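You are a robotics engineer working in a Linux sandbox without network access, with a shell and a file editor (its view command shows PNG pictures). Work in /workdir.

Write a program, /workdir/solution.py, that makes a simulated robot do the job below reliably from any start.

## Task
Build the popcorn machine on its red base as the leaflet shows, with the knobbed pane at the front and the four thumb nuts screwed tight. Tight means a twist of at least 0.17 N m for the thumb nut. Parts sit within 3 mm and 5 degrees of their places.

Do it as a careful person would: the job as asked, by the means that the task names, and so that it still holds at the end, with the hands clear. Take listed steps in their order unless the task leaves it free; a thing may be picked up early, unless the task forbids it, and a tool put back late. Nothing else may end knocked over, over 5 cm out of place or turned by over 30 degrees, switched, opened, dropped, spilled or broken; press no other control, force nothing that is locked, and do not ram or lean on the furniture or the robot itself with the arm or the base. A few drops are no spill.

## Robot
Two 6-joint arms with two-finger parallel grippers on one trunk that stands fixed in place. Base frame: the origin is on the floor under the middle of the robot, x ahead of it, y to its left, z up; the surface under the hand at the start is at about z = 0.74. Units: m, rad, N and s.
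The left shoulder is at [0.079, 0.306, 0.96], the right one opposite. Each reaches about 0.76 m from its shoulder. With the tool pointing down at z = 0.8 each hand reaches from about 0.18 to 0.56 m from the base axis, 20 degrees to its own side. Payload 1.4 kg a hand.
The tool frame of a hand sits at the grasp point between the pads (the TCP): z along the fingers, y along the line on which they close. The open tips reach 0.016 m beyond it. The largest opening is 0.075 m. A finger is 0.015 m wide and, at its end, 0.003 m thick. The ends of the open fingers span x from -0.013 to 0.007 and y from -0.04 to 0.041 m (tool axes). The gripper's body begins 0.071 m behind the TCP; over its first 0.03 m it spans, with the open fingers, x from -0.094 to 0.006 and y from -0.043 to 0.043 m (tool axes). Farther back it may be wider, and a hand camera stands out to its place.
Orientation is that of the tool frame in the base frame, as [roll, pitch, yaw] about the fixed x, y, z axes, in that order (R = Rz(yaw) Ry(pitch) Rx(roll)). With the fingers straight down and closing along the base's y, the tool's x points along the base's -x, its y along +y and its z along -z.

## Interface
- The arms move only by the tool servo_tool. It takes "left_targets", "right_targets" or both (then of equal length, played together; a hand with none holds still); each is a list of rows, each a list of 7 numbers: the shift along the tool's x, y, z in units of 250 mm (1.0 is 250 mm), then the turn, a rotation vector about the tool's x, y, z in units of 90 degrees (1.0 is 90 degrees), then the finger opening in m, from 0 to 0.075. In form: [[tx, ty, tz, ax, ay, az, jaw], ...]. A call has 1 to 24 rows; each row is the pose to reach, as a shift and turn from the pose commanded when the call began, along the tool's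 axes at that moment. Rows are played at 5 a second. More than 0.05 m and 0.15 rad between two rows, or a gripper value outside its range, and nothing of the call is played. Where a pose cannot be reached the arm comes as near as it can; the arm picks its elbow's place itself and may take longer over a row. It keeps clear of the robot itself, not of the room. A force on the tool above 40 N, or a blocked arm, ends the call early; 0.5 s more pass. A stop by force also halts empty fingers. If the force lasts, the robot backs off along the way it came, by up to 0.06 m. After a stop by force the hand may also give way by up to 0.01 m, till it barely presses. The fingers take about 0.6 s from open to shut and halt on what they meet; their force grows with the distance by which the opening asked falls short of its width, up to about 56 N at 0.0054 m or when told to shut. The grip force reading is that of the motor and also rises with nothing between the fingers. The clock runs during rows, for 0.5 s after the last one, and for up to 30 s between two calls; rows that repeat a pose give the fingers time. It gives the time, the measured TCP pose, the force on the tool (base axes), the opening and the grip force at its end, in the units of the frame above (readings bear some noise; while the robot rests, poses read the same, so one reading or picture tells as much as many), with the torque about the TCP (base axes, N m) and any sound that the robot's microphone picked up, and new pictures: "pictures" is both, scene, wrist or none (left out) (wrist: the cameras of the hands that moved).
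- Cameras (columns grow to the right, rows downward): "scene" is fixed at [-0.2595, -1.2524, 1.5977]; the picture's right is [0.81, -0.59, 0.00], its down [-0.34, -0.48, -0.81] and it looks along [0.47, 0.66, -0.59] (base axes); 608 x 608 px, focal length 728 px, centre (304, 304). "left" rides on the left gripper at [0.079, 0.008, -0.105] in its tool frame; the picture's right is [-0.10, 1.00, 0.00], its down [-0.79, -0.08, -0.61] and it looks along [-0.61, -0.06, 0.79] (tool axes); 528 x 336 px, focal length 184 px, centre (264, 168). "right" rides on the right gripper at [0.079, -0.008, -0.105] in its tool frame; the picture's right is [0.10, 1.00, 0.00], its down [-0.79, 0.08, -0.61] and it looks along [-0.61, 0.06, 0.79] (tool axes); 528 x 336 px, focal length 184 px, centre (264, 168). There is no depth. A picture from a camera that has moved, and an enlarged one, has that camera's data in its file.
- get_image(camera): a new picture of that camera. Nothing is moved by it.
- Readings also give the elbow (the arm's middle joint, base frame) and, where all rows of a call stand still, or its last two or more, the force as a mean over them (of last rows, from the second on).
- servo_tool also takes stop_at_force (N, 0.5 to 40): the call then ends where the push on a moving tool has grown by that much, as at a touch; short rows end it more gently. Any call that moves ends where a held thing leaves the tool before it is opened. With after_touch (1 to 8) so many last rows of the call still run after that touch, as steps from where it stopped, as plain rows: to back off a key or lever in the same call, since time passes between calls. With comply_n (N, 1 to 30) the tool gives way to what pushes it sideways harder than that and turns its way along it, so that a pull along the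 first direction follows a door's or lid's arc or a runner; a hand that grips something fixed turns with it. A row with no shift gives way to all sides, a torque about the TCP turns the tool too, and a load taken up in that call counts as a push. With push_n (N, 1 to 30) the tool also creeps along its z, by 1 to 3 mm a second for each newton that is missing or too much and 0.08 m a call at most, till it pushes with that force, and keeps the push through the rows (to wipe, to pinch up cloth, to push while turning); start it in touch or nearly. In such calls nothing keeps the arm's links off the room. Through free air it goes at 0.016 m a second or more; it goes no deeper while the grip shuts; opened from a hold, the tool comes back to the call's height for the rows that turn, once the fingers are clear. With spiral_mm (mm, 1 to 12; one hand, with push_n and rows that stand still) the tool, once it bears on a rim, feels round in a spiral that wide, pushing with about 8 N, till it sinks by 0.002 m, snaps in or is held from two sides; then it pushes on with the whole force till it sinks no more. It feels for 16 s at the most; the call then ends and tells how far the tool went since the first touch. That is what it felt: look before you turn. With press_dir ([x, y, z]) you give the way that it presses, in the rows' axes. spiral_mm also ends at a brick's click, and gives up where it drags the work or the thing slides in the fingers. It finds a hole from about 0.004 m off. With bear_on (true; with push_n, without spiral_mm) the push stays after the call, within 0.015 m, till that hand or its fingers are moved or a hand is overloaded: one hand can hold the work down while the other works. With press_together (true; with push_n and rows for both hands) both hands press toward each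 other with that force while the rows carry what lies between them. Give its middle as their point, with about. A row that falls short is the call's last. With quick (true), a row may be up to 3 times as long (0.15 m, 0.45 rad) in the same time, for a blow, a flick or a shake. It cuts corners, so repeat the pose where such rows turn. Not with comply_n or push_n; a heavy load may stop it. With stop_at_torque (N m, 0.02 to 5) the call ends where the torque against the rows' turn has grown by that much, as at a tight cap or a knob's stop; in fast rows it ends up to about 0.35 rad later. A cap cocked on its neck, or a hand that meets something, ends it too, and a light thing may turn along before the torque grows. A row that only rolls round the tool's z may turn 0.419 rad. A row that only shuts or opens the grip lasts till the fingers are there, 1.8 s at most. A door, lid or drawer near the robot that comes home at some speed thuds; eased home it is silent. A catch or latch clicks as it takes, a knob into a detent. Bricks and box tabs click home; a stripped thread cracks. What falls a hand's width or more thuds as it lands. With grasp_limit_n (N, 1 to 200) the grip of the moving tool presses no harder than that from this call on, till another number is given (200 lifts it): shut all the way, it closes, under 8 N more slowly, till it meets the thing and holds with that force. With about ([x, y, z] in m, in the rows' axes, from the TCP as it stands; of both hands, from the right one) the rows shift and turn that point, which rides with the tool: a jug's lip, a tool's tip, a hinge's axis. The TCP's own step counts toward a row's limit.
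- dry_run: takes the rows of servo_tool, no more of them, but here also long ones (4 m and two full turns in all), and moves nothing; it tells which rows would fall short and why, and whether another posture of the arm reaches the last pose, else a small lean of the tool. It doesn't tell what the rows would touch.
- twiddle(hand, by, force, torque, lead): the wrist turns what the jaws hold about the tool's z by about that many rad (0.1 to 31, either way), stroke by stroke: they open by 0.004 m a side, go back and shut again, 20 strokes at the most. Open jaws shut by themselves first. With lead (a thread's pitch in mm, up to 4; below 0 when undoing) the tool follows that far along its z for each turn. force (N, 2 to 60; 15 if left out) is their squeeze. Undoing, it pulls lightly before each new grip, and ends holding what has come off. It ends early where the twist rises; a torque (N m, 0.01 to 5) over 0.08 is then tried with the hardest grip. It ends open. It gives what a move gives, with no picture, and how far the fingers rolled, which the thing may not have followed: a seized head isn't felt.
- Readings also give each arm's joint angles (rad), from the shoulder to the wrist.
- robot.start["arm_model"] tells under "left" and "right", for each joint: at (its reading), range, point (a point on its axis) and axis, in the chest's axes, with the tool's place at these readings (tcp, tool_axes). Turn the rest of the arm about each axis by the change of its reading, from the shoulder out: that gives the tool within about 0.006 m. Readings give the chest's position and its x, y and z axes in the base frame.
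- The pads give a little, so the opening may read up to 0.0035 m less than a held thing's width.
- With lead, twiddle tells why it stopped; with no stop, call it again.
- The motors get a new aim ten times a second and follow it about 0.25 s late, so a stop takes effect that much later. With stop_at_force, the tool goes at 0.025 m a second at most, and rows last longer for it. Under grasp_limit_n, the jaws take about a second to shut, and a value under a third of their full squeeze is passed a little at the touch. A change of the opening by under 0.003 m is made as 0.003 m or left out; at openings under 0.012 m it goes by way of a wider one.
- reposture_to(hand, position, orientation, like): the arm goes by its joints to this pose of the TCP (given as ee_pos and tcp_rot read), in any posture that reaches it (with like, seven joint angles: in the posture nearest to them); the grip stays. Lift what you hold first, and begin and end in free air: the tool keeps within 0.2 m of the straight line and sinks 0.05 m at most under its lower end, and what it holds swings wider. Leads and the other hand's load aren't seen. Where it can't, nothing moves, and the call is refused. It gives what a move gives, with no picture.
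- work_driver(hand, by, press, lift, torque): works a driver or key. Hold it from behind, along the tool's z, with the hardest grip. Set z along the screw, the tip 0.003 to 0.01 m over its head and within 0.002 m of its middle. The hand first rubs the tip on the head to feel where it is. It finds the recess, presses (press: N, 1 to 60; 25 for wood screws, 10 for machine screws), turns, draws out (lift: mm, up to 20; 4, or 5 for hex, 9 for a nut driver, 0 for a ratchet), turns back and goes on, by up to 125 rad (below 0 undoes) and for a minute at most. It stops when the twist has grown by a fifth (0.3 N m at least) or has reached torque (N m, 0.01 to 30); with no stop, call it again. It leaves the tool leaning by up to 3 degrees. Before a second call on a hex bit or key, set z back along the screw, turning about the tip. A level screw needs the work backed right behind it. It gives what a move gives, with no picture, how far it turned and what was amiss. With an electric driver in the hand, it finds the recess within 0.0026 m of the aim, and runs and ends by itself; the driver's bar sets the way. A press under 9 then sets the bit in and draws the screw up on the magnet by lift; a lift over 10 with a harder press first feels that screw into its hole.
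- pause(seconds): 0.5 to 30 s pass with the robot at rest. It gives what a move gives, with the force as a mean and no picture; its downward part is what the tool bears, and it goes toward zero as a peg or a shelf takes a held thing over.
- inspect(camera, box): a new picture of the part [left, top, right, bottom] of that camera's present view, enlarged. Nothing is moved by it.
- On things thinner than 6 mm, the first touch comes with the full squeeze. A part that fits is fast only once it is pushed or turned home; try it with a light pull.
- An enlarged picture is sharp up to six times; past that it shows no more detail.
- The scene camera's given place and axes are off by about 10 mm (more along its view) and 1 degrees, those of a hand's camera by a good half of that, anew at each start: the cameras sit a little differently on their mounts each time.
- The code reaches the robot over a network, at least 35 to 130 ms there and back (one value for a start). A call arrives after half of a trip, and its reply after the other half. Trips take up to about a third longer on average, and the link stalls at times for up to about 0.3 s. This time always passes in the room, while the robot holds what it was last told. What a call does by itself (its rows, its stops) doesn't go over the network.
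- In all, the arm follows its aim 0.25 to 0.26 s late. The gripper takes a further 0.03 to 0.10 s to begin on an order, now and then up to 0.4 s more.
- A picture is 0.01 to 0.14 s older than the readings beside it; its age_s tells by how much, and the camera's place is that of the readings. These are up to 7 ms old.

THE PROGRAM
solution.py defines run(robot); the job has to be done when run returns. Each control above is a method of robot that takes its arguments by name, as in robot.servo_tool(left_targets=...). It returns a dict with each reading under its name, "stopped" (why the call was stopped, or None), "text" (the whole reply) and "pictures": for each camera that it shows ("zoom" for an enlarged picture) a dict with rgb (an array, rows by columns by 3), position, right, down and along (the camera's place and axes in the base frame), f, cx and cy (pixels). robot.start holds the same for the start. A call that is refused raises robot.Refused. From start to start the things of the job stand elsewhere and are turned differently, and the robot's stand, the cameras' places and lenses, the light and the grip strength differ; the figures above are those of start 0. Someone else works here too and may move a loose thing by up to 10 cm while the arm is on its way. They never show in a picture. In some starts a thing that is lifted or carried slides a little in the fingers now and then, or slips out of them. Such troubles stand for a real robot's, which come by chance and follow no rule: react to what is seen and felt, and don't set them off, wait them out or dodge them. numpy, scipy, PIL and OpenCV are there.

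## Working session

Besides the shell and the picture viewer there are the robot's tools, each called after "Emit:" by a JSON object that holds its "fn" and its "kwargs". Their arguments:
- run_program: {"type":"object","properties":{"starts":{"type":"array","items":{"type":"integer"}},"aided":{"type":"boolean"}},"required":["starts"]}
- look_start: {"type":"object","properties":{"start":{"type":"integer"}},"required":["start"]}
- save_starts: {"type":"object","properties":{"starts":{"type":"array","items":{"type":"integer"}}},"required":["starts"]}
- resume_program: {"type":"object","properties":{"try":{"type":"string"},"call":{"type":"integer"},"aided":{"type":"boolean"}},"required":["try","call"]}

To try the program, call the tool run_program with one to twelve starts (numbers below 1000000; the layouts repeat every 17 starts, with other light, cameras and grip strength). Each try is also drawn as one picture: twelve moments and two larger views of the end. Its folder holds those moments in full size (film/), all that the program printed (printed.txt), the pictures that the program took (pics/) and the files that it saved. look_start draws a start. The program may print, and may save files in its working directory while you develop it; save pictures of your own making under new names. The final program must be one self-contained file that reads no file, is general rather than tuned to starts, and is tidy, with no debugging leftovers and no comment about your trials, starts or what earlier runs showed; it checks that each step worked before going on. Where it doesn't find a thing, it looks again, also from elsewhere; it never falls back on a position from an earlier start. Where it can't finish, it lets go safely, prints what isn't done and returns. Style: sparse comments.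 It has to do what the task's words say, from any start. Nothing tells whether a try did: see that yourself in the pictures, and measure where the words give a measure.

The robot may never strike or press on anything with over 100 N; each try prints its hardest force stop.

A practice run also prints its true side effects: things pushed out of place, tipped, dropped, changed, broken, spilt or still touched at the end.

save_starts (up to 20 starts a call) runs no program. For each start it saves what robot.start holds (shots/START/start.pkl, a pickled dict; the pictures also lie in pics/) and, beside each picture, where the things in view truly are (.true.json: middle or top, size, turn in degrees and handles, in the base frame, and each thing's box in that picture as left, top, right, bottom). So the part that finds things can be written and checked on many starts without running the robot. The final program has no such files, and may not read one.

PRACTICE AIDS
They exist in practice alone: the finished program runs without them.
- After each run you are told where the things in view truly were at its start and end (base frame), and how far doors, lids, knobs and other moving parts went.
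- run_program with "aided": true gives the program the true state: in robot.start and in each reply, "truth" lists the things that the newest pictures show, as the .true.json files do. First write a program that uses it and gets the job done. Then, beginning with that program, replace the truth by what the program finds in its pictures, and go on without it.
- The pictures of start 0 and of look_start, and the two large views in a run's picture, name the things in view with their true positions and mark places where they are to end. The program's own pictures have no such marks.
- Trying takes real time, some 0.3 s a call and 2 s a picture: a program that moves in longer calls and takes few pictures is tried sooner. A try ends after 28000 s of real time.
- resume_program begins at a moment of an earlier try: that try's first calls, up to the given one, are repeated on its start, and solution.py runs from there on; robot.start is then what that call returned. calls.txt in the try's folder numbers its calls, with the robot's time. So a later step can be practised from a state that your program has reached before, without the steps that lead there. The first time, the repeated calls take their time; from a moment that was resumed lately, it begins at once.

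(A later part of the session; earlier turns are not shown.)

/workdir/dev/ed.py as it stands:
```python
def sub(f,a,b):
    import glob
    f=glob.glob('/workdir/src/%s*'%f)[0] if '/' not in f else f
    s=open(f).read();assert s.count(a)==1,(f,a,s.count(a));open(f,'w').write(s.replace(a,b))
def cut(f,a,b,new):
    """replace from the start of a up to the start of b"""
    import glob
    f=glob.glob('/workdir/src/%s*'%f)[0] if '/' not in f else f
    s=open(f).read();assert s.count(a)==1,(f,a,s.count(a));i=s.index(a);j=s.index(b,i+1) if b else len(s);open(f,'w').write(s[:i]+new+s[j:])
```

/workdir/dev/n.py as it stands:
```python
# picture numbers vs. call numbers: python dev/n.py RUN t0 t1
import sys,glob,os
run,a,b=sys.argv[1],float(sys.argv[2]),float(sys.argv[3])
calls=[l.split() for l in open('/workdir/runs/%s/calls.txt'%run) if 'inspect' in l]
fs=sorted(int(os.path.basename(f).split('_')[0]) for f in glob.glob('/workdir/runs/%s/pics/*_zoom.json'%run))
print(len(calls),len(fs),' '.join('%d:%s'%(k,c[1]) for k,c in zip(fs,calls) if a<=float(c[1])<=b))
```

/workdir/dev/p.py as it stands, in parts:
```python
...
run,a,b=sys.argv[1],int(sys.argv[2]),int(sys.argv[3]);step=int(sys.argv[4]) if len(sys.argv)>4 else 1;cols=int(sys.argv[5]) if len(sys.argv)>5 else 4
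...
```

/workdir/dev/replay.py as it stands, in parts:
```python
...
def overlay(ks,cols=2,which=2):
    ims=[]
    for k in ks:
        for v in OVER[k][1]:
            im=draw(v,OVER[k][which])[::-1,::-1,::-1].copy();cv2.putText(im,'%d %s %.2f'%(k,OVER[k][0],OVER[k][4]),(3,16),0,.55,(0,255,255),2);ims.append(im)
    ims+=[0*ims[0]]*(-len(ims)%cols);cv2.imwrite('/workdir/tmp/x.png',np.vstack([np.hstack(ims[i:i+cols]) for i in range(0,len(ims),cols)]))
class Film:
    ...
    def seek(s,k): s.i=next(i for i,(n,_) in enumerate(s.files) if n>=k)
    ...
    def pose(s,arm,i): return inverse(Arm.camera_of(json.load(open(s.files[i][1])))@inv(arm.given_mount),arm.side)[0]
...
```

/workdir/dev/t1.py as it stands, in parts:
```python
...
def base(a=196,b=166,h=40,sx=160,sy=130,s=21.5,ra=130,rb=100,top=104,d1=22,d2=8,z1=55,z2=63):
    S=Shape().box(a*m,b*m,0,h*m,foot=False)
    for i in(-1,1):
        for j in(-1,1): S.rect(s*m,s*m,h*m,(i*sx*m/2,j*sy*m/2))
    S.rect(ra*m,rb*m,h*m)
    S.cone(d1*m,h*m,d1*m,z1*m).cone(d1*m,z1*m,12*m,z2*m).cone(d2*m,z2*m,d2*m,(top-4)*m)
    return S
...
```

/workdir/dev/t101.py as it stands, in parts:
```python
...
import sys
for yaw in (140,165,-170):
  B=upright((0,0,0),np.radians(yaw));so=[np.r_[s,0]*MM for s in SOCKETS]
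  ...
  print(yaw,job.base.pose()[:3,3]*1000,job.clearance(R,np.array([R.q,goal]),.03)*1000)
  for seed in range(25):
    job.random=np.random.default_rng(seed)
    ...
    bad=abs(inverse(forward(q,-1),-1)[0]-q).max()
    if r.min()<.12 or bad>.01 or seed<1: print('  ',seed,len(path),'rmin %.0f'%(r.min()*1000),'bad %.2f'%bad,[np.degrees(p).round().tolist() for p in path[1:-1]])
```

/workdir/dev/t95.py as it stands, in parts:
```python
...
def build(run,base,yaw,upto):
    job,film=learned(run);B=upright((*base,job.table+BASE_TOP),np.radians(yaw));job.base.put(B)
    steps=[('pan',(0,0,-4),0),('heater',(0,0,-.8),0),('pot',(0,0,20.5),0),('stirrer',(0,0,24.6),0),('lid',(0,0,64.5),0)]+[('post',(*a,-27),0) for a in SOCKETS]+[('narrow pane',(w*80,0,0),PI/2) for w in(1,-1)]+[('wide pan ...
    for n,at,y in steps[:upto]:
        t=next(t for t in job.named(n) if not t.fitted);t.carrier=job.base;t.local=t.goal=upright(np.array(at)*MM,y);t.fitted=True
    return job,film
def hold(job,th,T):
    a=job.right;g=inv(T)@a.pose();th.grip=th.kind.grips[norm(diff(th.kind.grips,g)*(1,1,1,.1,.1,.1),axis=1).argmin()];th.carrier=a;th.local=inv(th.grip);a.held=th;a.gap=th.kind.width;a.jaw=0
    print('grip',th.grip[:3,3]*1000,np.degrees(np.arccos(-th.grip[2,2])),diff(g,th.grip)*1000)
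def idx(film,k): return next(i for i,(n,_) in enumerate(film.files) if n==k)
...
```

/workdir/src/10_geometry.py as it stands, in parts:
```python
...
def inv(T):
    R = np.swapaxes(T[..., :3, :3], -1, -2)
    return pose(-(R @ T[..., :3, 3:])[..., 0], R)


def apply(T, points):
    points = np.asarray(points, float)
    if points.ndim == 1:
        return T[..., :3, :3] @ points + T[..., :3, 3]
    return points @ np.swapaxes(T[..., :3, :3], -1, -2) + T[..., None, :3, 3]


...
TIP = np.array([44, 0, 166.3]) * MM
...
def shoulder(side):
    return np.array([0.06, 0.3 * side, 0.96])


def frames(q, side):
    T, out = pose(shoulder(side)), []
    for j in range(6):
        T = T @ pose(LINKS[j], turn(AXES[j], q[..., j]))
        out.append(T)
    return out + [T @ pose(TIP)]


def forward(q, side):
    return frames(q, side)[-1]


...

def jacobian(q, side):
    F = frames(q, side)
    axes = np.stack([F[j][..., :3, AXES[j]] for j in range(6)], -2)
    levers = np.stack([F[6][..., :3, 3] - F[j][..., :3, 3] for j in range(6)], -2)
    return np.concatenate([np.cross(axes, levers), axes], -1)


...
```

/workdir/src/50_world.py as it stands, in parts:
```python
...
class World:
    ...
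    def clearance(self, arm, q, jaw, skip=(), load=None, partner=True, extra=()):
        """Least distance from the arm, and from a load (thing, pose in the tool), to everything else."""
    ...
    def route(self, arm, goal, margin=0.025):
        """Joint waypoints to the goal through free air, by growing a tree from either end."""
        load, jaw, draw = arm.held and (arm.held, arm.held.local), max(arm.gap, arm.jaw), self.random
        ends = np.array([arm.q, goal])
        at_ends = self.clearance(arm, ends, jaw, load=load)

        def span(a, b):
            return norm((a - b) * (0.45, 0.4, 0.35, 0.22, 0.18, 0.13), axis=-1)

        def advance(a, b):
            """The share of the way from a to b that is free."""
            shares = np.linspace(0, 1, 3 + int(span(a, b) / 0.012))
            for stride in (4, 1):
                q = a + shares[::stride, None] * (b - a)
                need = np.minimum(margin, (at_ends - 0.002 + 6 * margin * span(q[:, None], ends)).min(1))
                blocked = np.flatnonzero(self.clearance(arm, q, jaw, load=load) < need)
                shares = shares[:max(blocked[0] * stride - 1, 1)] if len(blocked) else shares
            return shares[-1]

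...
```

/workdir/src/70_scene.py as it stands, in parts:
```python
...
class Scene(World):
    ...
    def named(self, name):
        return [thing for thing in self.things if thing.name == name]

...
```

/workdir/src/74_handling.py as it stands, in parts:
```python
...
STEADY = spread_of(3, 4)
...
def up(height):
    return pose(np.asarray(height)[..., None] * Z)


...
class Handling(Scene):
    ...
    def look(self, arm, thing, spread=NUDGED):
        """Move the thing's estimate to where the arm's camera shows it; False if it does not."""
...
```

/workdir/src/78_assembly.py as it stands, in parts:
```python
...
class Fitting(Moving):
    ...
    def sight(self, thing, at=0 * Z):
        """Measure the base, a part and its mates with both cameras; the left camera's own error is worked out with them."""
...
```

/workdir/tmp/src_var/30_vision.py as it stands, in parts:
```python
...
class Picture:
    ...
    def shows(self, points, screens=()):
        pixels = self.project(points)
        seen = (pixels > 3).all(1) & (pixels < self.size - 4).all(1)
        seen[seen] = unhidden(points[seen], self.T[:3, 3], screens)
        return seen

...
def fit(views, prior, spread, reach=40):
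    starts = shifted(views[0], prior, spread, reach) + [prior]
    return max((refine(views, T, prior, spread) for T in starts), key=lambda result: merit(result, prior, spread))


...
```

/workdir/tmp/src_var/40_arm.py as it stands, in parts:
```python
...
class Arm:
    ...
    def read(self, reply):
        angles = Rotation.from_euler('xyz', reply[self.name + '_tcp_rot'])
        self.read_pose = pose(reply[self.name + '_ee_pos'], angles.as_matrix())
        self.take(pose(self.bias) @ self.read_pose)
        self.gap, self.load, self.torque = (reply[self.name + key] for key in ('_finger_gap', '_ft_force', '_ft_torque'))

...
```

```bash
cd /workdir; cp -r src src_bak20; cd dev; python - <<'E'
from ed import *
sub('10','''def jacobian(q, side):''','''def foldback(q, side):
    """Above 0 where the wrist comes near the shoulder's axis or the hand points up: there the angles of a pose are in doubt."""
    wrist = frames(q, side)[4][..., :3, 3] - shoulder(side)
    return np.maximum(1 - (wrist[..., 0] * np.cos(q[..., 0]) + wrist[..., 1] * np.sin(q[..., 0])) / 0.11, 1 - q[..., 1:4].sum(-1))


def jacobian(q, side):''')
sub('50','''        at_ends = self.clearance(arm, ends, jaw, load=load)
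''','''        at_ends, folded = self.clearance(arm, ends, jaw, load=load), max(foldback(ends, arm.side).max() + 0.1, 0)
''')
sub('50','''np.flatnonzero(self.clearance(arm, q, jaw, load=load) < need)''','''np.flatnonzero((self.clearance(arm, q, jaw, load=load) < need) | (foldback(q, arm.side) > folded))''')
E
cd ..; cat >> dev/t101.py <<'E'
print(foldback(goal,-1), apply(forward(goal,-1),-TIP), frames(goal,-1)[4][:3,3])
E
sed -i 's/for yaw in (140,165,-170)/for yaw in (165,-170)/; s/range(25)/range(12)/; s/if r.min()<.12 or bad>.01 or seed<1/if 1/' dev/t101.py; (time python dev/t101.py > tmp/t101.txt 2>&1) 2>&1 | grep real & python dev/t95.py; wait; cat tmp/t101.txt
```

```text
real	0m49.813s
offset [ -9.8 -10.6   6.5  -9.8 -40.5  13.3] [0.  0.6 1.1 3.4 2.8 0. ] [ 0.6 -4.1  0.2] [  9.4  -3.6   2.4 -10.5 -11.3  18.8] 0.7386903485451081
grip [  0. -10.  27.] 10.000000000000012 [-0.6 -0.4  2.2  0.9 23.7 23. ]
1302 look  at [ -5.9  -0.4  36.6 -11.3  -5.5  -0.6] hand [-0.1 -0.2 -3.7 -4.2 20.1 -5.8] base [ 413.  -330.   788.7] 40.0 q [ -3.  20.  79.  75.  -4. -45.]
1306 sight at [-0.3  3.3 32.6 -6.9  1.2 12.1] hand [-0.1 -0.1 -3.8 -6.2 22.9 -7. ] base [ 414.5 -332.8  786.6] 40.2 q [ -3.  21.  78.  75.  -4. -45.]
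        baser 0.00 postr 0.00 postr 0.00 postr 0.00 postr 0.00 roofr 0.75 basel 0.78 postl 0.70 postl 0.71 postl 0.53 postl 0.46 roofl 0.56 leans [[-0.1, 0.4], [-1.2, -1.1], [0.1, -0.2], [-0.2, 0.2]]
1311 sight at [  1.5   1.4  17.9 -10.7  -3.2  10.5] hand [-0.1 -0.1 -3.7 -6.2 20.1 -6.7] base [ 414.6 -335.   786.3] 40.3 q [ -3.  21.  82.  71.  -4. -46.]
        baser 0.00 postr 0.00 postr 0.00 postr 0.00 postr 0.00 roofr 0.73 basel 0.82 postl 0.66 postl 0.65 postl 0.00 postl 0.00 roofl 0.67 leans [[-0.1, -0.1], [-0.7, -0.5], [-0.0, -0.0], [0.0, -0.0]]
1316 sight at [ -0.5  -1.   21.3  -0.1 -10.1   5.1] hand [-0.2 -0.1 -3.7 -6.  20.6 -6.9] base [ 415.1 -335.8  785.9] 40.3 q [ -4.  21.  81.  72.  -5. -46.]
        baser 0.00 postr 0.00 postr 0.00 postr 0.00 postr 0.00 roofr 0.77 basel 0.78 postl 0.67 postl 0.60 postl 0.00 postl 0.90 roofl 0.68 leans [[-0.1, 0.2], [-1.5, -0.5], [-0.0, -0.0], [0.7, -0.0]]
1330 sight at [ 3.4  5.3 32.7  8.   5.5  1. ] hand [-0.2 -0.2 -3.6 -2.1 10.3 -8.4] base [ 412.7 -340.5  774.1] 40.4 q [ -4.  21.  81.  72.  -4. -45.]
        baser 0.00 postr 0.00 postr 0.00 postr 0.00 postr 0.00 roofr 0.70 basel 0.78 postl 0.38 postl 0.48 postl 0.00 postl 0.00 roofl 0.55 leans [[-1.0, 1.6], [1.4, -0.8], [-0.0, -0.0], [-0.0, 0.0]]
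1346 look  at [-0.4 -0.3 49.6  5.7 12.1  5.1] hand [-0.7 -0.4 -3.5  0.4 -6.5 -7.4] base [ 412.7 -340.5  774.1] 40.4 q [ -5.  21.  78.  75.  -5. -47.]
1350 sight at [-0.   1.8 26.1 -4.7  1.   9. ] hand [-0.7 -0.2 -3.3 -2.3 -5.  -6.9] base [ 414.2 -343.4  781.6] 40.0 q [ -5.  20.  82.  71.  -5. -47.]
        baser 0.00 postr 0.00 postr 0.00 postr 0.00 postr 0.00 roofr 0.75 basel 0.64 postl 0.61 postl 0.49 postl 0.00 postl 0.62 roofl 0.65 leans [[3.3, -1.3], [-0.1, 0.2], [-0.0, -0.0], [-0.6, 0.0]]
1357 sight at [-1.2 -2.8 22.3 -4.6 -2.4 10.2] hand [-0.7 -0.2 -3.3 -1.1 -4.6 -8. ] base [ 414.8 -341.7  782. ] 39.6 q [ -5.  21.  82.  70.  -5. -47.]
        baser 0.00 postr 0.00 postr 0.00 postr 0.00 postr 0.00 roofr 0.75 basel 0.64 postl 0.66 postl 0.52 postl 0.00 postl 0.74 roofl 0.67 leans [[2.6, -0.6], [0.1, -0.0], [-0.0, -0.0], [-0.6, 0.0]]
1362 sight at [ -0.9  -0.4  24.  -11.5   0.4   7.3] hand [-0.7 -0.1 -3.2 -3.6 -5.6 -7.6] base [ 414.9 -343.   780.2] 39.5 q [ -5.  20.  83.  70.  -5. -47.]
        baser 0.00 postr 0.00 postr 0.00 postr 0.00 postr 0.00 roofr 0.74 basel 0.65 postl 0.62 postl 0.53 postl 0.00 postl 0.65 roofl 0.71 leans [[2.8, -0.7], [-0.8, 0.6], [-0.0, -0.0], [-0.9, 0.1]]
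1376 sight at [ 1.3 -1.3 23.2 -8.2  1.9 11.8] hand [ -1.1  -0.2  -3.1  -0.7 -26.6  -4.5] base [ 414.  -343.9  780.7] 39.3 q [ -6.  20.  83.  69.  -6. -47.]
        baser 0.00 postr 0.00 postr 0.00 postr 0.00 postr 0.00 roofr 0.75 basel 0.63 postl 0.65 postl 0.56 postl 0.00 postl 0.77 roofl 0.71 leans [[2.9, -0.5], [-1.9, 1.5], [-0.0, -0.0], [0.1, -0.0]]
1382 sight at [-1.6 -3.1 22.8 -5.2  2.4  6.4] hand [ -1.3  -0.2  -3.    0.2 -30.8  -4.5] base [ 413.8 -343.7  780.9] 39.1 q [ -6.  20.  84.  68.  -6. -47.]
        baser 0.00 postr 0.00 postr 0.00 postr 0.00 postr 0.00 roofr 0.74 basel 0.54 postl 0.67 postl 0.49 postl 0.00 postl 0.77 roofl 0.70 leans [[2.8, -0.3], [-1.4, 1.2], [-0.0, -0.0], [-0.3, 0.0]]
1387 sight at [-2.9 -0.6 22.9 -4.3  3.6  3.6] hand [ -1.4  -0.3  -2.9   2.8 -36.   -5.7] base [ 413.5 -343.8  781.2] 39.0 q [ -6.  19.  85.  68.  -6. -46.]
        baser 0.00 postr 0.00 postr 0.00 postr 0.00 postr 0.00 roofr 0.74 basel 0.58 postl 0.64 postl 0.58 postl 0.00 postl 0.73 roofl 0.68 leans [[3.3, 0.0], [-3.2, 2.5], [-0.0, -0.0], [-0.6, 0.0]]
1400 sight at [-2.7 -2.  21.5 -4.6 -4.2  0.3] hand [ -1.2   0.   -2.5  -9.3 -37.4  -6.5] base [ 414.6 -342.   781.9] 39.0 q [ -6.  19.  84.  68.  -7. -46.]
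        baser 0.00 postr 0.00 postr 0.00 postr 0.00 postr 0.00 roofr 0.73 basel 0.59 postl 0.67 postl 0.54 postl 0.00 postl 0.67 roofl 0.67 leans [[1.8, 0.0], [-0.0, 0.1], [-0.0, -0.0], [0.5, -0.0]]
1405 sight at [-1.7 -0.8 22.9 -1.1 -3.6  0.7] hand [ -1.1   0.1  -2.5 -14.4 -30.   -5.8] base [ 415.1 -341.5  780.8] 38.9 q [ -6.  20.  83.  69.  -7. -46.]
        baser 0.00 postr 0.00 postr 0.00 postr 0.00 postr 0.00 roofr 0.72 basel 0.53 postl 0.65 postl 0.58 postl 0.00 postl 0.71 roofl 0.70 leans [[2.0, -0.1], [-0.3, 0.4], [-0.0, 0.0], [0.6, -0.0]]
1412 sight at [-1.  -0.3 23.1 -9.6 -1.5 -4.3] hand [ -1.    0.2  -2.5 -17.8 -25.4  -5.1] base [ 415.5 -342.3  779.9] 38.9 q [ -6.  21.  83.  69.  -6. -46.]
        baser 0.00 postr 0.00 postr 0.00 postr 0.00 postr 0.00 roofr 0.74 basel 0.56 postl 0.66 postl 0.58 postl 0.00 postl 0.68 roofl 0.70 leans [[2.8, 0.1], [-0.7, 0.5], [0.0, -0.0], [0.6, -0.0]]
1419 sight at [ -0.2  -2.   23.3 -10.9  -3.4 -18.7] hand [ -0.8   0.3  -2.6 -21.1 -17.1  -4. ] base [ 415.9 -343.1  779.9] 38.9 q [ -6.  21.  82.  70.  -6. -45.]
        baser 0.00 postr 0.00 postr 0.00 postr 0.00 postr 0.00 roofr 0.76 basel 0.62 postl 0.67 postl 0.53 postl 0.00 postl 0.77 roofl 0.66 leans [[2.4, -0.2], [-0.9, 0.7], [0.0, -0.0], [1.2, -0.0]]
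1433 sight at [  6.9  -0.8  23.5  -1.9   1.  -16.1] hand [ -0.8  -0.2  -1.3  -3.1 -27.4  -7.3] base [ 413.8 -342.7  780.5] 39.0 q [ -5.  21.  83.  68.  -6. -44.]
        baser 0.00 postr 0.00 postr 0.00 postr 0.00 postr 0.00 roofr 0.72 basel 0.59 postl 0.61 postl 0.58 postl 0.00 postl 0.66 roofl 0.63 leans [[2.8, 0.2], [-2.3, 2.0], [-0.0, -0.0], [-0.6, 0.0]]
1438 sight at [  2.7   2.8  23.9  -4.3   0.6 -18.3] hand [ -1.1  -0.1  -0.8  -0.7 -33.4  -9.1] base [ 413.5 -342.9  779.9] 39.1 q [ -5.  19.  85.  67.  -6. -44.]
        baser 0.00 postr 0.00 postr 0.00 postr 0.00 postr 0.00 roofr 0.70 basel 0.58 postl 0.62 postl 0.57 postl 0.00 postl 0.77 roofl 0.67 leans [[2.8, 0.4], [-2.9, 2.5], [-0.0, 0.0], [-0.3, 0.0]]
1443 sight at [  2.7   2.9  23.8  -3.6   0.4 -17.5] hand [ -1.   -0.2  -1.    0.5 -33.8  -9.6] base [ 413.7 -342.9  779.6] 39.1 q [ -5.  19.  85.  67.  -6. -45.]
        baser 0.00 postr 0.00 postr 0.00 postr 0.00 postr 0.00 roofr 0.70 basel 0.61 postl 0.61 postl 0.53 postl 0.00 postl 0.74 roofl 0.65 leans [[3.0, 0.4], [-2.8, 2.3], [-0.0, 0.0], [-0.4, 0.0]]
1468 look  at [-13.    9.2  27.8  42.2   4.8  10.9] hand [  0.7   0.   -1.3 -10.2  44.5  -5. ] base [ 413.7 -342.9  779.6] 39.1 q [ -6.  21.  81.  75.  -5. -47.]
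1486 look  at [-9.7  8.2 28.5 49.4  3.9  3.9] hand [  1.8   0.2  -1.7 -17.4 120.9  -8. ] base [ 413.7 -342.9  779.6] 39.1 q [ -4.  26.  75.  80.  -2. -45.]
1505 look  at [ 5.2 -1.5 31.1 21.3 70.6 10.1] hand [ 0.9 -0.1 -1.5 -7.7 52.7 -6.6] base [ 413.7 -342.9  779.6] 39.1 q [ -3.  29.  70.  80.  -1. -44.]
1524 look  at [-8.8  6.4 28.2 47.9  6.  14.6] hand [  2.6  -0.   -2.   -9.9 124.4  -4.8] base [ 413.7 -342.9  779.6] 39.1 q [ -4.  26.  75.  80.  -2. -46.]
1543 look  at [ 3.6 -0.8 29.  24.5 37.6  5.9] hand [  2.   -0.1  -1.6  -8.2 101.3  -6.7] base [ 413.7 -342.9  779.6] 39.1 q [ -3.  29.  71.  80.  -0. -44.]
1563 look  at [-2.3 11.3 30.5 44.7 36.8 21.7] hand [  2.   -0.1  -1.5 -13.3  95.2  -7.2] base [ 413.7 -342.9  779.6] 39.1 q [ -3.  27.  74.  80.  -2. -45.]
1582 look  at [ 6.4  5.1 29.3 43.  28.9 33.9] hand [ 1.6 -0.1 -1.4 -7.  76.3 -6. ] base [ 413.7 -342.9  779.6] 39.1 q [ -3.  28.  72.  79.  -3. -45.]
165 [ 349.3 -283.9  788.8] [ 4.1 83.1]
   0 3 rmin 192 bad 0.00 [[8.0, 26.0, 74.0, 73.0, 2.0, 30.0]]
   1 3 rmin 192 bad 0.00 [[8.0, 26.0, 74.0, 73.0, 2.0, 30.0]]
   2 3 rmin 192 bad 0.00 [[8.0, 26.0, 74.0, 73.0, 2.0, 30.0]]
   3 3 rmin 130 bad 0.00 [[0.0, -22.0, 71.0, 71.0, -8.0, 16.0]]
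   4 3 rmin 142 bad 0.00 [[-15.0, -17.0, 64.0, 17.0, 2.0, 20.0]]
   5 3 rmin 192 bad 0.00 [[8.0, 26.0, 74.0, 73.0, 2.0, 30.0]]
   6 3 rmin 192 bad 0.00 [[8.0, 26.0, 74.0, 73.0, 2.0, 30.0]]
   7 3 rmin 192 bad 0.00 [[-19.0, 14.0, 52.0, 6.0, -3.0, 12.0]]
   8 3 rmin 192 bad 0.00 [[8.0, 26.0, 74.0, 73.0, 2.0, 30.0]]
   9 3 rmin 130 bad 0.00 [[-6.0, -13.0, 51.0, 28.0, 25.0, -5.0]]
   10 3 rmin 129 bad 0.00 [[-8.0, -15.0, 52.0, 51.0, 13.0, 38.0]]
   11 3 rmin 148 bad 0.00 [[-14.0, -14.0, 58.0, 19.0, -12.0, -18.0]]
-170 [ 375.9 -319.7  788.8] [ 1.3 83.1]
   0 3 rmin 192 bad 0.00 [[9.0, 1.0, 51.0, 85.0, 27.0, 26.0]]
   1 3 rmin 126 bad 0.00 [[6.0, -13.0, 48.0, 55.0, 22.0, 9.0]]
   2 3 rmin 192 bad 0.00 [[-4.0, -4.0, 55.0, 85.0, -18.0, 29.0]]
   3 3 rmin 192 bad 0.00 [[1.0, -20.0, 88.0, 35.0, 13.0, -6.0]]
   4 3 rmin 155 bad 0.00 [[-22.0, -9.0, 48.0, 42.0, -6.0, 11.0]]
   5 3 rmin 192 bad 0.00 [[18.0, 8.0, 98.0, 83.0, 17.0, 28.0]]
   6 3 rmin 122 bad 0.00 [[-11.0, -12.0, 45.0, 60.0, 23.0, 42.0]]
   7 3 rmin 192 bad 0.00 [[-19.0, 14.0, 52.0, 6.0, -3.0, 12.0]]
   8 3 rmin 192 bad 0.00 [[-12.0, -2.0, 57.0, 36.0, 5.0, 2.0]]
   9 3 rmin 192 bad 0.00 [[-17.0, -12.0, 66.0, 7.0, -13.0, 10.0]]
   10 3 rmin 129 bad 0.00 [[-8.0, -15.0, 52.0, 51.0, 13.0, 38.0]]
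   11 3 rmin 192 bad 0.00 [[9.0, 3.0, 77.0, 85.0, 0.0, -1.0]]
-0.7465749544629476 [ 0.2 -0.5  1.2] [ 0.2 -0.5  1.2]
```

```bash
cd /workdir; cat > dev/t102.py <<'E'
exec(open('/workdir/dev/t95.py').read().split("if __name__")[0])
job,film=build('043_start115',(.413,-.330),40,13);th=job.named('roof')[0];goal=up(.13);R,L=job.right,job.left
job.mates=job.named('post')
R.q=film.pose(R,idx(film,1306));hold(job,th,job.base.pose()@up(.032)@goal)
ks=[]
for k in(1302,1306,1311,1316,1330,1346,1350):
    film.seek(k);R.q=film.pose(R,film.i)
    if k in(1302,1346) or k>1450: job.look(R,th);tag='look '
    else:
        L.q=film.pose(L,film.i+2);n=len(OVER);job.sight(th);tag='sight'
        if k in(1316,1330,1350): ks.append(n+6)
        pic=OVER[n+6][1][0][1];P=apply(job.base.pose(),job.base.shape.hull);print(k,'base shown',pic.shows(P).mean(),pic.shows(P,OVER[n+6][1][0][2]).mean(),np.sqrt(np.diag(np.linalg.inv(fit(OVER[n+6][1],OVER[n+6][2],STEADY,12)[2]+1e-3*np.eye(6))))*1000)
overlay(ks)
E
python dev/t102.py; sed -n 60,186p src/30_vision.py
```

```text
grip [  0. -10.  27.] 10.000000000000012 [-0.6 -0.4  2.2  0.9 23.7 23. ]
1306 base shown 0.6065891472868217 0.05813953488372093 [ 72.   82.6  35.1 251.9 295.    6.8]
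1311 base shown 0.6085271317829457 0.060077519379844964 [ 81.6  93.4  39.9 285.1 333.8   6.4]
1316 base shown 0.6085271317829457 0.060077519379844964 [ 25.1  28.8  12.2  86.7 103.9   6.6]
1330 base shown 0.5465116279069767 0.050387596899224806 [176.1 207.5   4.3  32.3  34.3  10.3]
1350 base shown 0.6589147286821705 0.06976744186046512 [ 0.6  1.2  1.5  9.6 16.7 13.5]
    share = ((marks - total[index]) / counts[index])[:, None]
    points = ends[index, 0] + share * (ends[index, 1] - ends[index, 0])
    seen = picture.shows(points, [(shape, T, -0.12 * MM), *screens])
    along = unit(along[index[seen]])
    return points[seen], picture.project(points[seen]), np.c_[-along[:, 1], along[:, 0]]


def edge_candidates(picture, pixels, normals, reach):
    """Offsets and strengths of the picture's edges across each model edge."""
    steps = np.arange(-reach - 1, reach + 2)
    across = pixels[:, None] + steps[:, None] * normals[:, None]
    along = np.c_[normals[:, 1], -normals[:, 0]][:, None]
    left, middle, right = (picture.sample(across + k * along) for k in (-1.5, 0, 1.5))
    profile = (left + middle + right) / 3
    slope = norm(profile[:, 2:] - profile[:, :-2], axis=2) / 2
    askew = (norm(right - left, axis=2)[:, 2:-2] / 3 / (slope[:, 1:-1] + 1)) ** 2
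    before, here, after = slope[:, :-2], slope[:, 1:-1], slope[:, 2:]
    peaks = np.where((here > before) & (here >= after), here, 0)
    offsets = steps[2:-2] + 0.5 * (before - after) / np.minimum(before + after - 2 * here, -1e-6)
    best = np.argsort(-peaks, 1)[:, :6]
    peaks, offsets, askew = (np.take_along_axis(a, best, 1) for a in (peaks, offsets, askew))
    return offsets.clip(-reach, reach), peaks ** 2 / (peaks ** 2 + 20) * (1 + peaks / 100) / (1 + 4 * askew)


def edge_jacobian(picture, T, points, normals):
    local = apply(inv(picture.T), points)
    depth = local[:, 2:]
    rate = np.c_[normals, -(normals * local[:, :2]).sum(1, keepdims=True) / depth] * picture.f / depth @ picture.T[:3, :3].T
    return np.c_[rate, np.cross(points - T[:3, 3], rate)]


def soft_match(misses, strengths, sigma):
    weights = strengths * np.exp(-0.5 * (misses / sigma) ** 2)
    total = weights.sum(1)
    return (weights * misses).sum(1) / (total + 1e-9), total / (total + 0.25) / (4 * max(sigma, 0.7) ** 2)


def refine(views, T, prior, spread, reaches=(12, 5, 3)):
    """Fit a pose to the edges in views of (shape, picture, screens); gives pose, score and the edges' normal equations."""
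    stiffness = np.linalg.inv(spread)
    for reach in reaches:
        found = []
        for shape, picture, screens in views:
            points, pixels, normals = edge_points(shape, T, picture, screens)
            if len(points):
                found.append((edge_jacobian(picture, T, points, normals), *edge_candidates(picture, pixels, normals, reach + 2)))
        if not found:
            return T, 0.0, np.zeros((6, 6)), np.zeros(6)
        J, offsets, strengths = map(np.concatenate, zip(*found))
        step, home = np.zeros(6), diff(prior, T)
        for sigma in np.geomspace(reach / 2, max(reach / 6, 0.6), 8):
            miss, weight = soft_match(offsets - (J @ step)[:, None], strengths, sigma)
            weight *= min(1, 80 / len(weight))
            information = J.T @ (J * weight[:, None])
            step += np.linalg.solve(information + stiffness, J.T @ (weight * miss) + stiffness @ (home - step))
        T = nudge(T, step)
    hits = (strengths.clip(0, 1) * np.exp(-0.5 * ((offsets - (J @ step)[:, None]) / 0.8) ** 2)).max(1)
    # Each degree of freedom counts alike in the score, however few edges pin it down.
    share = np.linalg.det(np.linalg.solve(J.T @ J + 2 * stiffness, J.T @ (J * hits[:, None]) + 2 * stiffness * hits.mean()))
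    return T, abs(share) ** (1 / 6) * len(hits) / (len(hits) + 5), information, stiffness @ diff(T, prior)


def edge_field(image, blur):
    """Edge directions as doubled angles, nearly free of contrast."""
    gx, gy = cv2.Sobel(image, -1, 1, 0) / 8, cv2.Sobel(image, -1, 0, 1) / 8
    xx, xy, yy = (gx * gx).sum(2), (gx * gy).sum(2), (gy * gy).sum(2)
    return cv2.GaussianBlur(np.dstack([xx - yy, 2 * xy]) / (xx + yy + 60)[..., None], (0, 0), blur)


def doubled(normals):
    return np.c_[normals[:, 0] ** 2 - normals[:, 1] ** 2, 2 * normals[:, 0] * normals[:, 1]].astype(np.float32)


def peaks_of(response, count, window):
    response = response.astype(np.float32)
    rows, columns = np.nonzero(response == cv2.dilate(response, np.ones((window, window))))
    best = np.argsort(-response[rows, columns])[:count]
    return np.c_[columns[best], rows[best]]


def shifted(view, T, spread, reach, count=3):
    """Poses near T at which the shape's edges, slid across the picture, fit best."""
    shape, picture, screens = view
    points, pixels, normals = edge_points(shape, T, picture, screens)
    if len(points) < 8:
        return []
    field = np.pad(edge_field(picture.smooth, 2), ((reach, reach), (reach, reach), (0, 0)))
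    side = 2 * reach + 1
    response = sum(field[v:v + side, u:u + side] @ n for (u, v), n in zip(pixels.round().astype(int), doubled(normals)))
    J = edge_jacobian(picture, T, points, normals)
    solve = np.linalg.solve(J.T @ J / len(J) + 4 * np.linalg.inv(spread), J.T @ normals / len(J))
    return [nudge(T, solve @ (peak - reach)) for peak in peaks_of(response, count, 7)]


def merit(result, prior, spread):
    step = diff(result[0], prior)
    return result[1] - 0.004 * step @ np.linalg.solve(spread, step)


def fit(views, prior, spread, reach=40):
    starts = shifted(views[0], prior, spread, reach) + [prior]
    return max((refine(views, T, prior, spread) for T in starts), key=lambda result: merit(result, prior, spread))


def colour_scores(picture, pixels):
    """How much the pixels look like each of COLOURS, judged against the table's grey."""
    r, g, b = np.moveaxis(np.log(picture.sample(pixels) / picture.arm.grey + 0.03), -1, 0)

    def over(value, width=0.07):
        return 0.5 + 0.5 * np.tanh(value / width / 2)

    plain = over(0.3 - abs(r - g)) * over(0.38 - abs(g - b))
    return np.stack([over(r - g - 0.6), over(g - b - 0.5) * over(0.65 - r + g), over(-0.3 - np.maximum(r, g)),
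                     over(g - 0.1) * over(0.3 - r + g) * over(0.6 - g + b), plain], -1)


def colour_match(view, T):
    shape, picture, screens = view
    points = apply(T, shape.spots[:, :3])
    seen = picture.shows(points, [(shape, T, -2.2 * MM), *screens])
    if not seen.any():
        return 0.5
    scores = colour_scores(picture, picture.project(points[seen])[None])[0]
    kinds = shape.spots[seen, 3].astype(int)
    return np.mean([scores[kinds == kind, kind].mean() for kind in set(kinds)])
```

View /workdir/tmp/x.png

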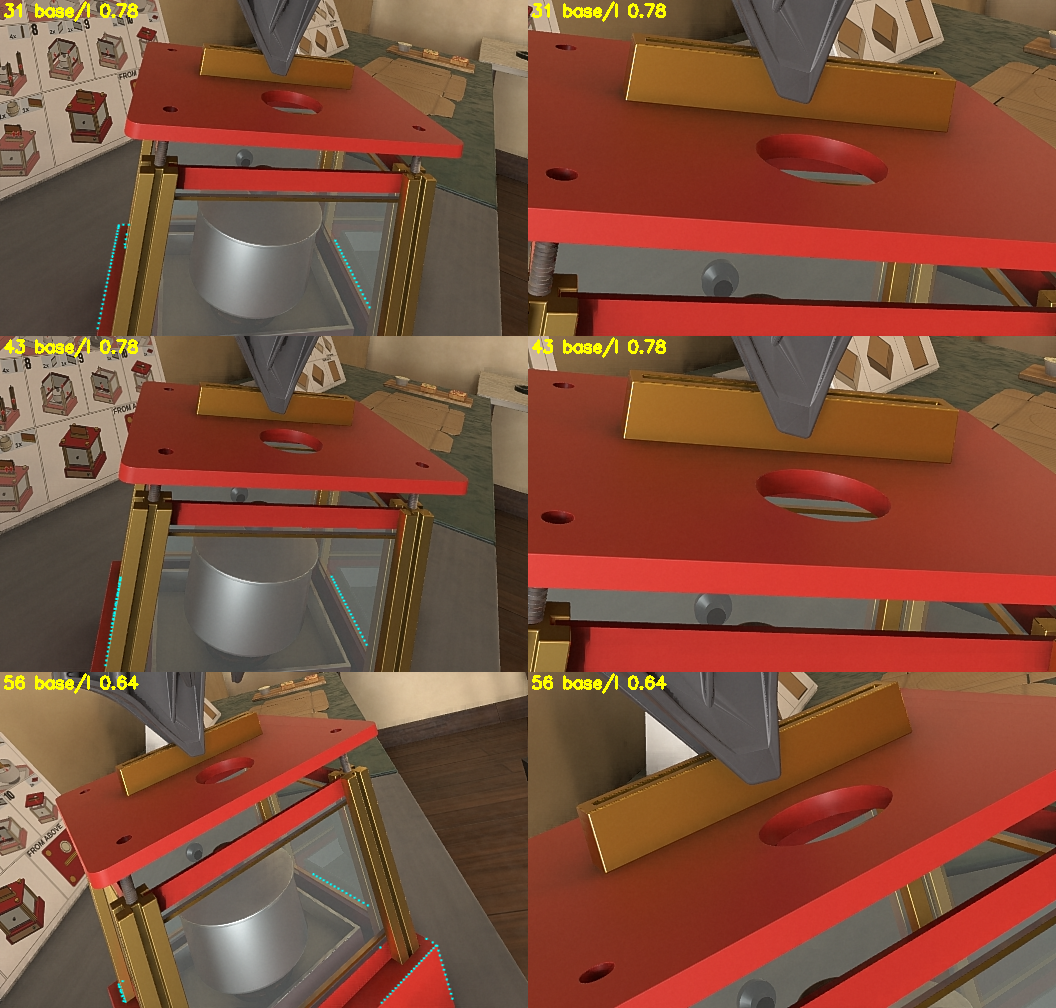

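```bash
cd /workdir; nproc; sed -n 1,110p src/20_shapes.py; grep -n "def post_shape" -A14 src/20_shapes.py; grep -n "def post_rack" -A12 src/20_shapes.py; grep -n "def sign_shape" -A10 src/20_shapes.py;  grep -n "def roof_shape" -A14 src/20_shapes.py; cat runs/043_start113/printed.txt; python dev/n.py 043_start113 3380 3800; cat runs/043_start112/printed.txt | head -20; python dev/n.py 043_start112 900 1250
```

```text
2
# ---------------------------------------------------------------- shapes (sizes in mm)

class Shape:
    """Edges and coloured spots to look for, and convex solids that hide and obstruct."""

    def __init__(self, period=0.0):
        self.period = period
        self.lines = np.zeros((0, 2, 3))
        self.cones = np.zeros((0, 6))
        self.spots = np.zeros((0, 4))
        self.solids = np.zeros((0, 14, 4))
        self.opaque = np.zeros(0, bool)
        self.hull = np.zeros((0, 3))

    def path(self, points, closed=False):
        points = np.asarray(points, float) * MM
        pairs = np.stack([points, np.roll(points, -1, 0)], 1)
        self.lines = np.concatenate([self.lines, pairs if closed else pairs[:-1]])
        return self

    def rect(self, a, b, z, at=(0, 0)):
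        return self.path(np.c_[CORNERS * (a / 2, b / 2) + at, [z] * 4], True)

    def ring(self, d, z, at=(0, 0)):
        return self.path(turn(2, np.arange(48) * PI / 24) @ (d * 0.5007, 0, z) + (*at, 0), True)

    def solid(self, planes, points, opaque=True):
        planes = np.resize(np.asarray(planes, float), (14, 4)) * (1, 1, 1, MM)
        self.solids = np.concatenate([self.solids, [planes / norm(planes[:, :3], axis=1, keepdims=True)]])
        self.opaque = np.append(self.opaque, opaque)
        self.hull = np.concatenate([self.hull, np.asarray(points) * MM])
        return self

    def block(self, a, b, z0, z1, at=(0, 0), opaque=True):
        low, high = np.array([at[0] - a / 2, at[1] - b / 2, z0]), np.array([at[0] + a / 2, at[1] + b / 2, z1])
        points = grid(*(np.linspace(l, h, 2 + int((h - l) / 25)) for l, h in zip(low, high))).T
        return self.solid(np.r_[np.c_[np.eye(3), high], np.c_[-np.eye(3), -low]], points, opaque)

    def box(self, a, b, z0, z1, at=(0, 0)):
        for x, y in CORNERS * (a / 2, b / 2) + at:
            self.path([(x, y, z0), (x, y, z1)])
        return self.block(a, b, z0, z1, at).rect(a, b, z0, at).rect(a, b, z1, at)

    def outline(self, d0, z0, d1, z1, at=(0, 0)):
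        self.cones = np.r_[self.cones, [np.array([*at, d0 / 2, z0, d1 / 2, z1]) * MM]]
        return self

    def drum(self, d0, z0, d1, z1, at=(0, 0)):
        ways, slope = turn(2, np.arange(12) * PI / 6) @ X, (d0 - d1) * 0.48 / (z1 - z0)
        sides = np.c_[ways + slope * Z, ways[:, :2] @ at + d0 * 0.48 + slope * z0]
        points = np.r_[ways * d0 / 2 + (*at, z0), ways * d1 / 2 + (*at, z1)]
        return self.solid(np.r_[sides, [(0, 0, 1, z1), (0, 0, -1, -z0)]], points)

    def cone(self, d0, z0, d1, z1, at=(0, 0)):
        return self.outline(d0, z0, d1, z1, at).drum(d0, z0, d1, z1, at)

    def tube(self, d, wall, z0, z1):
        stave = Shape().block(wall * 0.5, (d - wall) * 0.2, z0, z1 - 0.3, (d / 2 - wall * 0.62, 0))
        for k in range(16):
            self.add(stave, upright((0, 0, 0), k * PI / 8))
        return self

    def paint(self, colour, points):
        points = np.reshape(points, (-1, 3)) * MM
        self.spots = np.r_[self.spots, np.c_[points, [COLOURS.index(colour)] * len(points)]]
        return self

    def add(self, other, T=np.eye(4), edges=True):
        normals = other.solids[..., :3] @ T[:3, :3].T
        solids = np.concatenate([normals, other.solids[..., 3:] + normals @ T[:3, 3:]], -1)
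        self.solids, self.opaque = np.r_[self.solids, solids], np.r_[self.opaque, other.opaque]
        self.hull = np.r_[self.hull, apply(T, other.hull)]
        if edges:
            cones = other.cones + np.array([0, 0, 0, 1, 0, 1]) * T[2, 3]
            cones[:, :2] = cones[:, :2] @ T[:2, :2].T + T[:2, 3]
            self.cones, self.lines = np.r_[self.cones, cones], np.r_[self.lines, apply(T, other.lines)]
            self.spots = np.r_[self.spots, np.c_[apply(T, other.spots[:, :3]), other.spots[:, 3]]]
        return self

    def segments(self, eye):
        x, y, r0, z0, r1, z1 = self.cones.T
        ratio = (r0 + (r1 - r0) * (eye[2] - z0) / (z1 - z0)) / np.hypot(eye[0] - x, eye[1] - y)
        out = [self.lines]
        for way in (-1, 1):
            a = np.arctan2(eye[1] - y, eye[0] - x) + way * np.arccos(np.clip(ratio, -1, 1))
            ends = [np.c_[x + r * np.cos(a), y + r * np.sin(a), z] for r, z in ((r0, z0), (r1, z1))]
            out.append(np.stack([ends[0], np.where(abs(ratio)[:, None] < 1, ends[1], ends[0])], 1))
        return np.concatenate(out)

    def hides(self, points, eye, grow):
        solids = self.solids[self.opaque]
        room = solids[..., 3:] + grow - solids[..., :3] @ points.T
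        rate = solids[..., :3] @ (eye - points).T
        reach = room / np.where(abs(rate) < 1e-9, 1e-9, rate)
        enter, leave = np.where(rate <= -1e-9, reach, 0).max(1), np.where(rate > -1e-9, reach, 1).min(1)
        return (np.maximum(enter, 0) < np.minimum(leave, 1)).any(0)

    def distance(self, points):
        return (self.solids[..., :3] @ points.T - self.solids[..., 3:]).max(1).min(0)


COLOURS = ('red', 'gold', 'black', 'cream', 'steel')
SOCKETS = CORNERS * (80, 65)
BASE_TOP = 0.05
CAMERA = 29


def circle(d, z, count=8, at=(0, 0)):
    return turn(2, np.arange(count) * 2 * PI / count) @ (d / 2, 0, z) + (*at, 0)

167:def post_shape(a=20, h=157, groove=4.3, deep=5, top=174, stud=6):
168-    face = Shape()
169-    edge = [(a / 2, groove / 2), (a / 2, a / 2), (groove / 2, a / 2)]
170-    for x, y in edge:
171-        face.path([(x, y, 0), (x, y, h)])
172-    face.path([(*p, h) for p in [(a / 2 - deep, groove / 2)] + edge + [(groove / 2, a / 2 - deep)]])
173-    face.path([(*p, 0) for p in edge]).paint('gold', grid([a / 2], (-6, 6), (60, 100, 140)).T)
174-    shape = Shape(PI / 2).block(a, a, 0, h).block(stud, stud, h, top, opaque=False).outline(stud, h, stud, top - 2).ring(stud - 2, top)
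175-    for k in range(4):
176-        shape.add(face, upright((0, 0, 0), k * PI / 2))
177-    return shape.paint('gold', circle(18, h, 4) @ turn(2, PI / 4))
178-
179-
180-def stud_shape(d=5.9, z=7.4, tip=3.9, h=9):
181-    shape = Shape().cone(d, -1, d, z).cone(d, z, tip, h).ring(tip, h)
220:def post_rack():
221-    return Shape(PI).box(44, 230, 0, 26)
222-
223-
224-def finger_edges(jaw):
225-    shape = Shape()
226-    outer = [(5.5, 0, 16), (5.5, 1.1, 16), (7, 1.9, 13.5), (7, 3.46, 3), (7, 4.98, -5), (7, 5.74, -12), (7, 12, -28), (7, 19, -45)]
227-    inner = [(-6.7, 0, 16), (-18.65, 0, 3), (-29.3, 0.7, -8), (-45.3, 1.75, -25)]
228-    for way in (-1, 1):
229-        for points in [outer] + [inner] * (jaw > 0.015):
230-            shape.path(((np.array(points) + Y * jaw / 2 / MM) * (1, way, 1)) @ turn(1, 0.0235) + (1.0, 0, -0.3))
231-    return shape
232-
197:def sign_shape(a=110, t=4, h=62):
198-    shape = Shape(2 * PI).box(a, t, 0, h)
199-    for y, frame in itertools.product((-t / 2, t / 2), ((51, 18.95), (49.1, 17.1))):
200-        shape.path(np.insert(CORNERS * frame + (0, 38.8), 1, y, axis=1), True)
201-    return shape.paint('gold', grid((-45, -15, 15, 45), [0], [h - 2]).T)
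202-
203-
204-def nut_shape(d=24.6, z0=4, z1=14.3, collar=17.1, hole=6.4, h=17.8):
205-    shape = Shape().cone(d, z0, d, z1).ring(d, z0).ring(d, z1).cone(collar, 0, collar, z0).ring(collar, 0).ring(hole, 0)
206-    shape.paint('gold', circle(12, 0, 6))
207-    return shape.drum(d, z1, 10, h - 0.5).paint('gold', circle(14, h - 1, 6)).paint('gold', circle(d, 9))
156:def roof_shape(a=202, b=172, t=8, hole=8):
157-    shape = Shape(2 * PI).block(a, b, 0, t).ring(42, t, (0, 36))
158-    for z, i in itertools.product((0, t), (-1, 1)):
159-        shape.path([(i * a / 2, 9 - b / 2, z), (i * a / 2, b / 2 - 9, z)])
160-        shape.path([(9 - a / 2, i * b / 2, z), (a / 2 - 9, i * b / 2, z)])
161-    for at in SOCKETS:
162-        shape.ring(hole, t, at)
163-    shape.box(118, 16, t, 28, (0, -10)).rect(111, 5, 28, (0, -10)).paint('gold', grid((-45, -15, 15, 45), (-15, -5), [28]).T)
164-    return shape.paint('red', grid((-85, -45, 45, 85), (-75, -45, 45, 75), [t]).T)
165-
166-
167-def post_shape(a=20, h=157, groove=4.3, deep=5, top=174, stud=6):
168-    face = Shape()
169-    edge = [(a / 2, groove / 2), (a / 2, a / 2), (groove / 2, a / 2)]
170-    for x, y in edge:
Setback: the pan is not where it was
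Setback: the right arm is held back
Setback: the sign is not where it was
Setback: the sign did not go in
Setback: the sign did not go in
Setback: the right arm is held back
Setback: the right arm is held back
Setback: the sign did not go in
Setback: the sign could not be held over its place
Setback: the right arm is held back
Setback: the sign could not be held over its place
Setback: the right arm is held back
The popcorn machine is built.
919 919 1911:3393.8 1921:3414.8 1938:3452.4 1939:3452.6 1940:3452.9 1941:3453.1 1945:3457.5 1946:3457.7 1947:3458.5 1948:3458.6 1950:3460.9 1951:3461.0 1952:3461.9 1953:3462.1 1955:3463.8 1956:3464.0 1957:3464.9 1958:3465.0 1964:3472.2 1965:3472.4 1966:3473.2 1967:3473.4 1971:3477.4 1972:3477.6 1973:3478.4 1974:3478.5 1987:3494.3 1988:3494.5 1989:3495.3 1990:3495.5 2002:3510.0 2003:3510.2 2004:3511.0 2005:3511.2 2015:3522.3 2016:3522.5 2017:3523.3 2018:3523.5 2020:3525.3 2021:3525.4 2022:3526.3 2023:3526.5 2040:3554.9 2041:3555.1 2042:3555.4 2043:3555.6 2046:3559.2 2047:3559.3 2048:3560.1 2049:3560.2 2051:3562.7 2052:3562.8 2053:3563.8 2054:3564.0 2056:3565.8 2057:3566.0 2058:3566.9 2059:3567.0 2061:3568.8 2062:3569.0 2063:3569.9 2064:3570.1 2066:3571.9 2067:3572.0 2068:3572.9 2069:3573.1 2077:3583.2 2078:3583.4 2079:3584.3 2080:3584.4 2094:3600.1 2095:3600.3 2096:3601.1 2097:3601.3 2108:3614.8 2109:3615.0 2110:3615.8 2111:3616.0 2114:3618.8 2115:3619.0 2116:3619.4 2117:3619.6 2119:3621.6 2120:3621.8 2121:3622.7 2122:3622.8 2127:3628.8 2128:3628.9 2129:3629.8 2130:3630.0 2143:3645.7 2144:3645.8 2145:3646.6 2146:3646.7 2159:3661.7 2160:3661.8 2161:3662.7 2162:3662.8 2181:3693.7 2182:3693.9 2183:3694.3 2184:3694.4 2188:3699.2 2189:3699.3 2190:3699.9 2191:3700.0 2193:3702.3 2194:3702.4 2195:3703.4 2197:3703.5 2199:3705.3 2200:3705.4 2201:3706.3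 2202:3706.5 2205:3709.3 2206:3709.5 2207:3710.3 2208:3710.5 2213:3716.6 2214:3716.7 2215:3717.6 2216:3717.8 2220:3721.7 2221:3721.9 2222:3722.7 2223:3722.9 2227:3726.7 2228:3726.9 2229:3727.7 2230:3727.9 2234:3731.9 2235:3732.1 2236:3733.0 2237:3733.1 2268:3782.4 2269:3782.6 2270:3783.4 2271:3783.5
Setback: the lid is not where it was
Setback: the roof is not where it was
Setback: the post is not where it was
Setback: the post was not found again
Setback: the post was not found again
Setback: the post was not found again
Setback: the post was not found again
Setback: the post was not found again
Setback: the post was not found again
Setback: the post was not found again
Setback: the post was not found again
Setback: the post was not found again
Setback: the post was not found again
Setback: the post was not found again
Stopped: the post was not found again
Not done: sign, knobbed pane, narrow pane, narrow pane, wide pane, post, roof, cup, nut, nut, nut, nut
751 751 675:917.0 677:919.0 682:925.6 689:944.4 692:946.8 693:946.9 694:947.5 695:947.6 697:949.8 698:949.9 699:950.5 700:950.7 702:952.3 703:952.5 704:953.1 705:953.2 707:954.9 708:955.0 709:955.6 710:955.7 712:957.3 713:957.4 714:958.0 715:958.1 723:976.0 724:976.1 725:977.0 726:977.1 736:998.8 738:1000.7 743:1007.3 751:1021.6 752:1021.8 758:1036.1 759:1036.2 767:1055.9 774:1076.7 780:1091.3 781:1091.4 784:1094.2 785:1094.4 788:1097.8 789:1097.9 793:1100.7 794:1100.9 799:1108.8 800:1108.9 803:1111.8 804:1111.9 807:1115.1 808:1115.3 811:1118.1 812:1118.2 815:1121.5 816:1121.6 819:1124.5 820:1124.6 825:1137.7 826:1137.9 829:1140.7 830:1140.8 833:1144.2 834:1144.4 837:1147.2 838:1147.3 843:1155.2 844:1155.4 847:1158.2 848:1158.3 852:1161.5 853:1161.7 856:1164.5 857:1164.6 860:1167.9 861:1168.0 864:1170.8 865:1170.9 870:1186.6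 871:1186.7 877:1199.8 878:1200.0 885:1220.0 893:1241.5
```

```bash
cd /workdir; cat dev/p.py; python - <<'E'
import cv2,numpy as np
def m(run,ks,out,cols=3):
    ims=[]
    for k in ks:
        im=cv2.imread('/workdir/runs/%s/pics/%03d_zoom.png'%(run,k))[::-1,::-1].copy();cv2.putText(im,str(k),(3,18),0,.6,(0,255,255),2);ims.append(im)
    ims+=[0*ims[0]]*(-len(ims)%cols);cv2.imwrite(out,np.vstack([np.hstack(ims[i:i+cols]) for i in range(0,len(ims),cols)]))
m('043_start112',[736,738,743,751,752,758,759,767,774],'tmp/a.png')
m('043_start113',[1938,1940,1941,1955,1957,1958,1971,1973,1974,1987,1989,1990],'tmp/b.png')
E
```

```text
# montage of a run's pictures: python dev/p.py RUN from to [step] [cols]
import sys,glob,cv2,numpy as np,os
run,a,b=sys.argv[1],int(sys.argv[2]),int(sys.argv[3]);step=int(sys.argv[4]) if len(sys.argv)>4 else 1;cols=int(sys.argv[5]) if len(sys.argv)>5 else 4
t={int(l.split()[0]):l.split()[1] for l in open('/workdir/runs/%s/calls.txt'%run)}
fs=sorted((int(os.path.basename(f).split('_')[0]),f) for f in glob.glob('/workdir/runs/%s/pics/*.png'%run))
fs=[x for x in fs if a<=x[0]<=b][::step];W=1560//cols;H=W*336//528;ims=[]
for k,f in fs:
    im=cv2.resize(cv2.imread(f),(W,H),interpolation=cv2.INTER_AREA);cv2.putText(im,'%d %ss'%(k,t.get(k-1,'')),(3,16),0,.55,(0,255,255),2);ims.append(im)
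ims+=[0*ims[0]]*(-len(ims)%cols)
cv2.imwrite('/workdir/tmp/x.png',np.vstack([np.hstack(ims[i:i+cols]) for i in range(0,len(ims),cols)]));print(len(fs))
```

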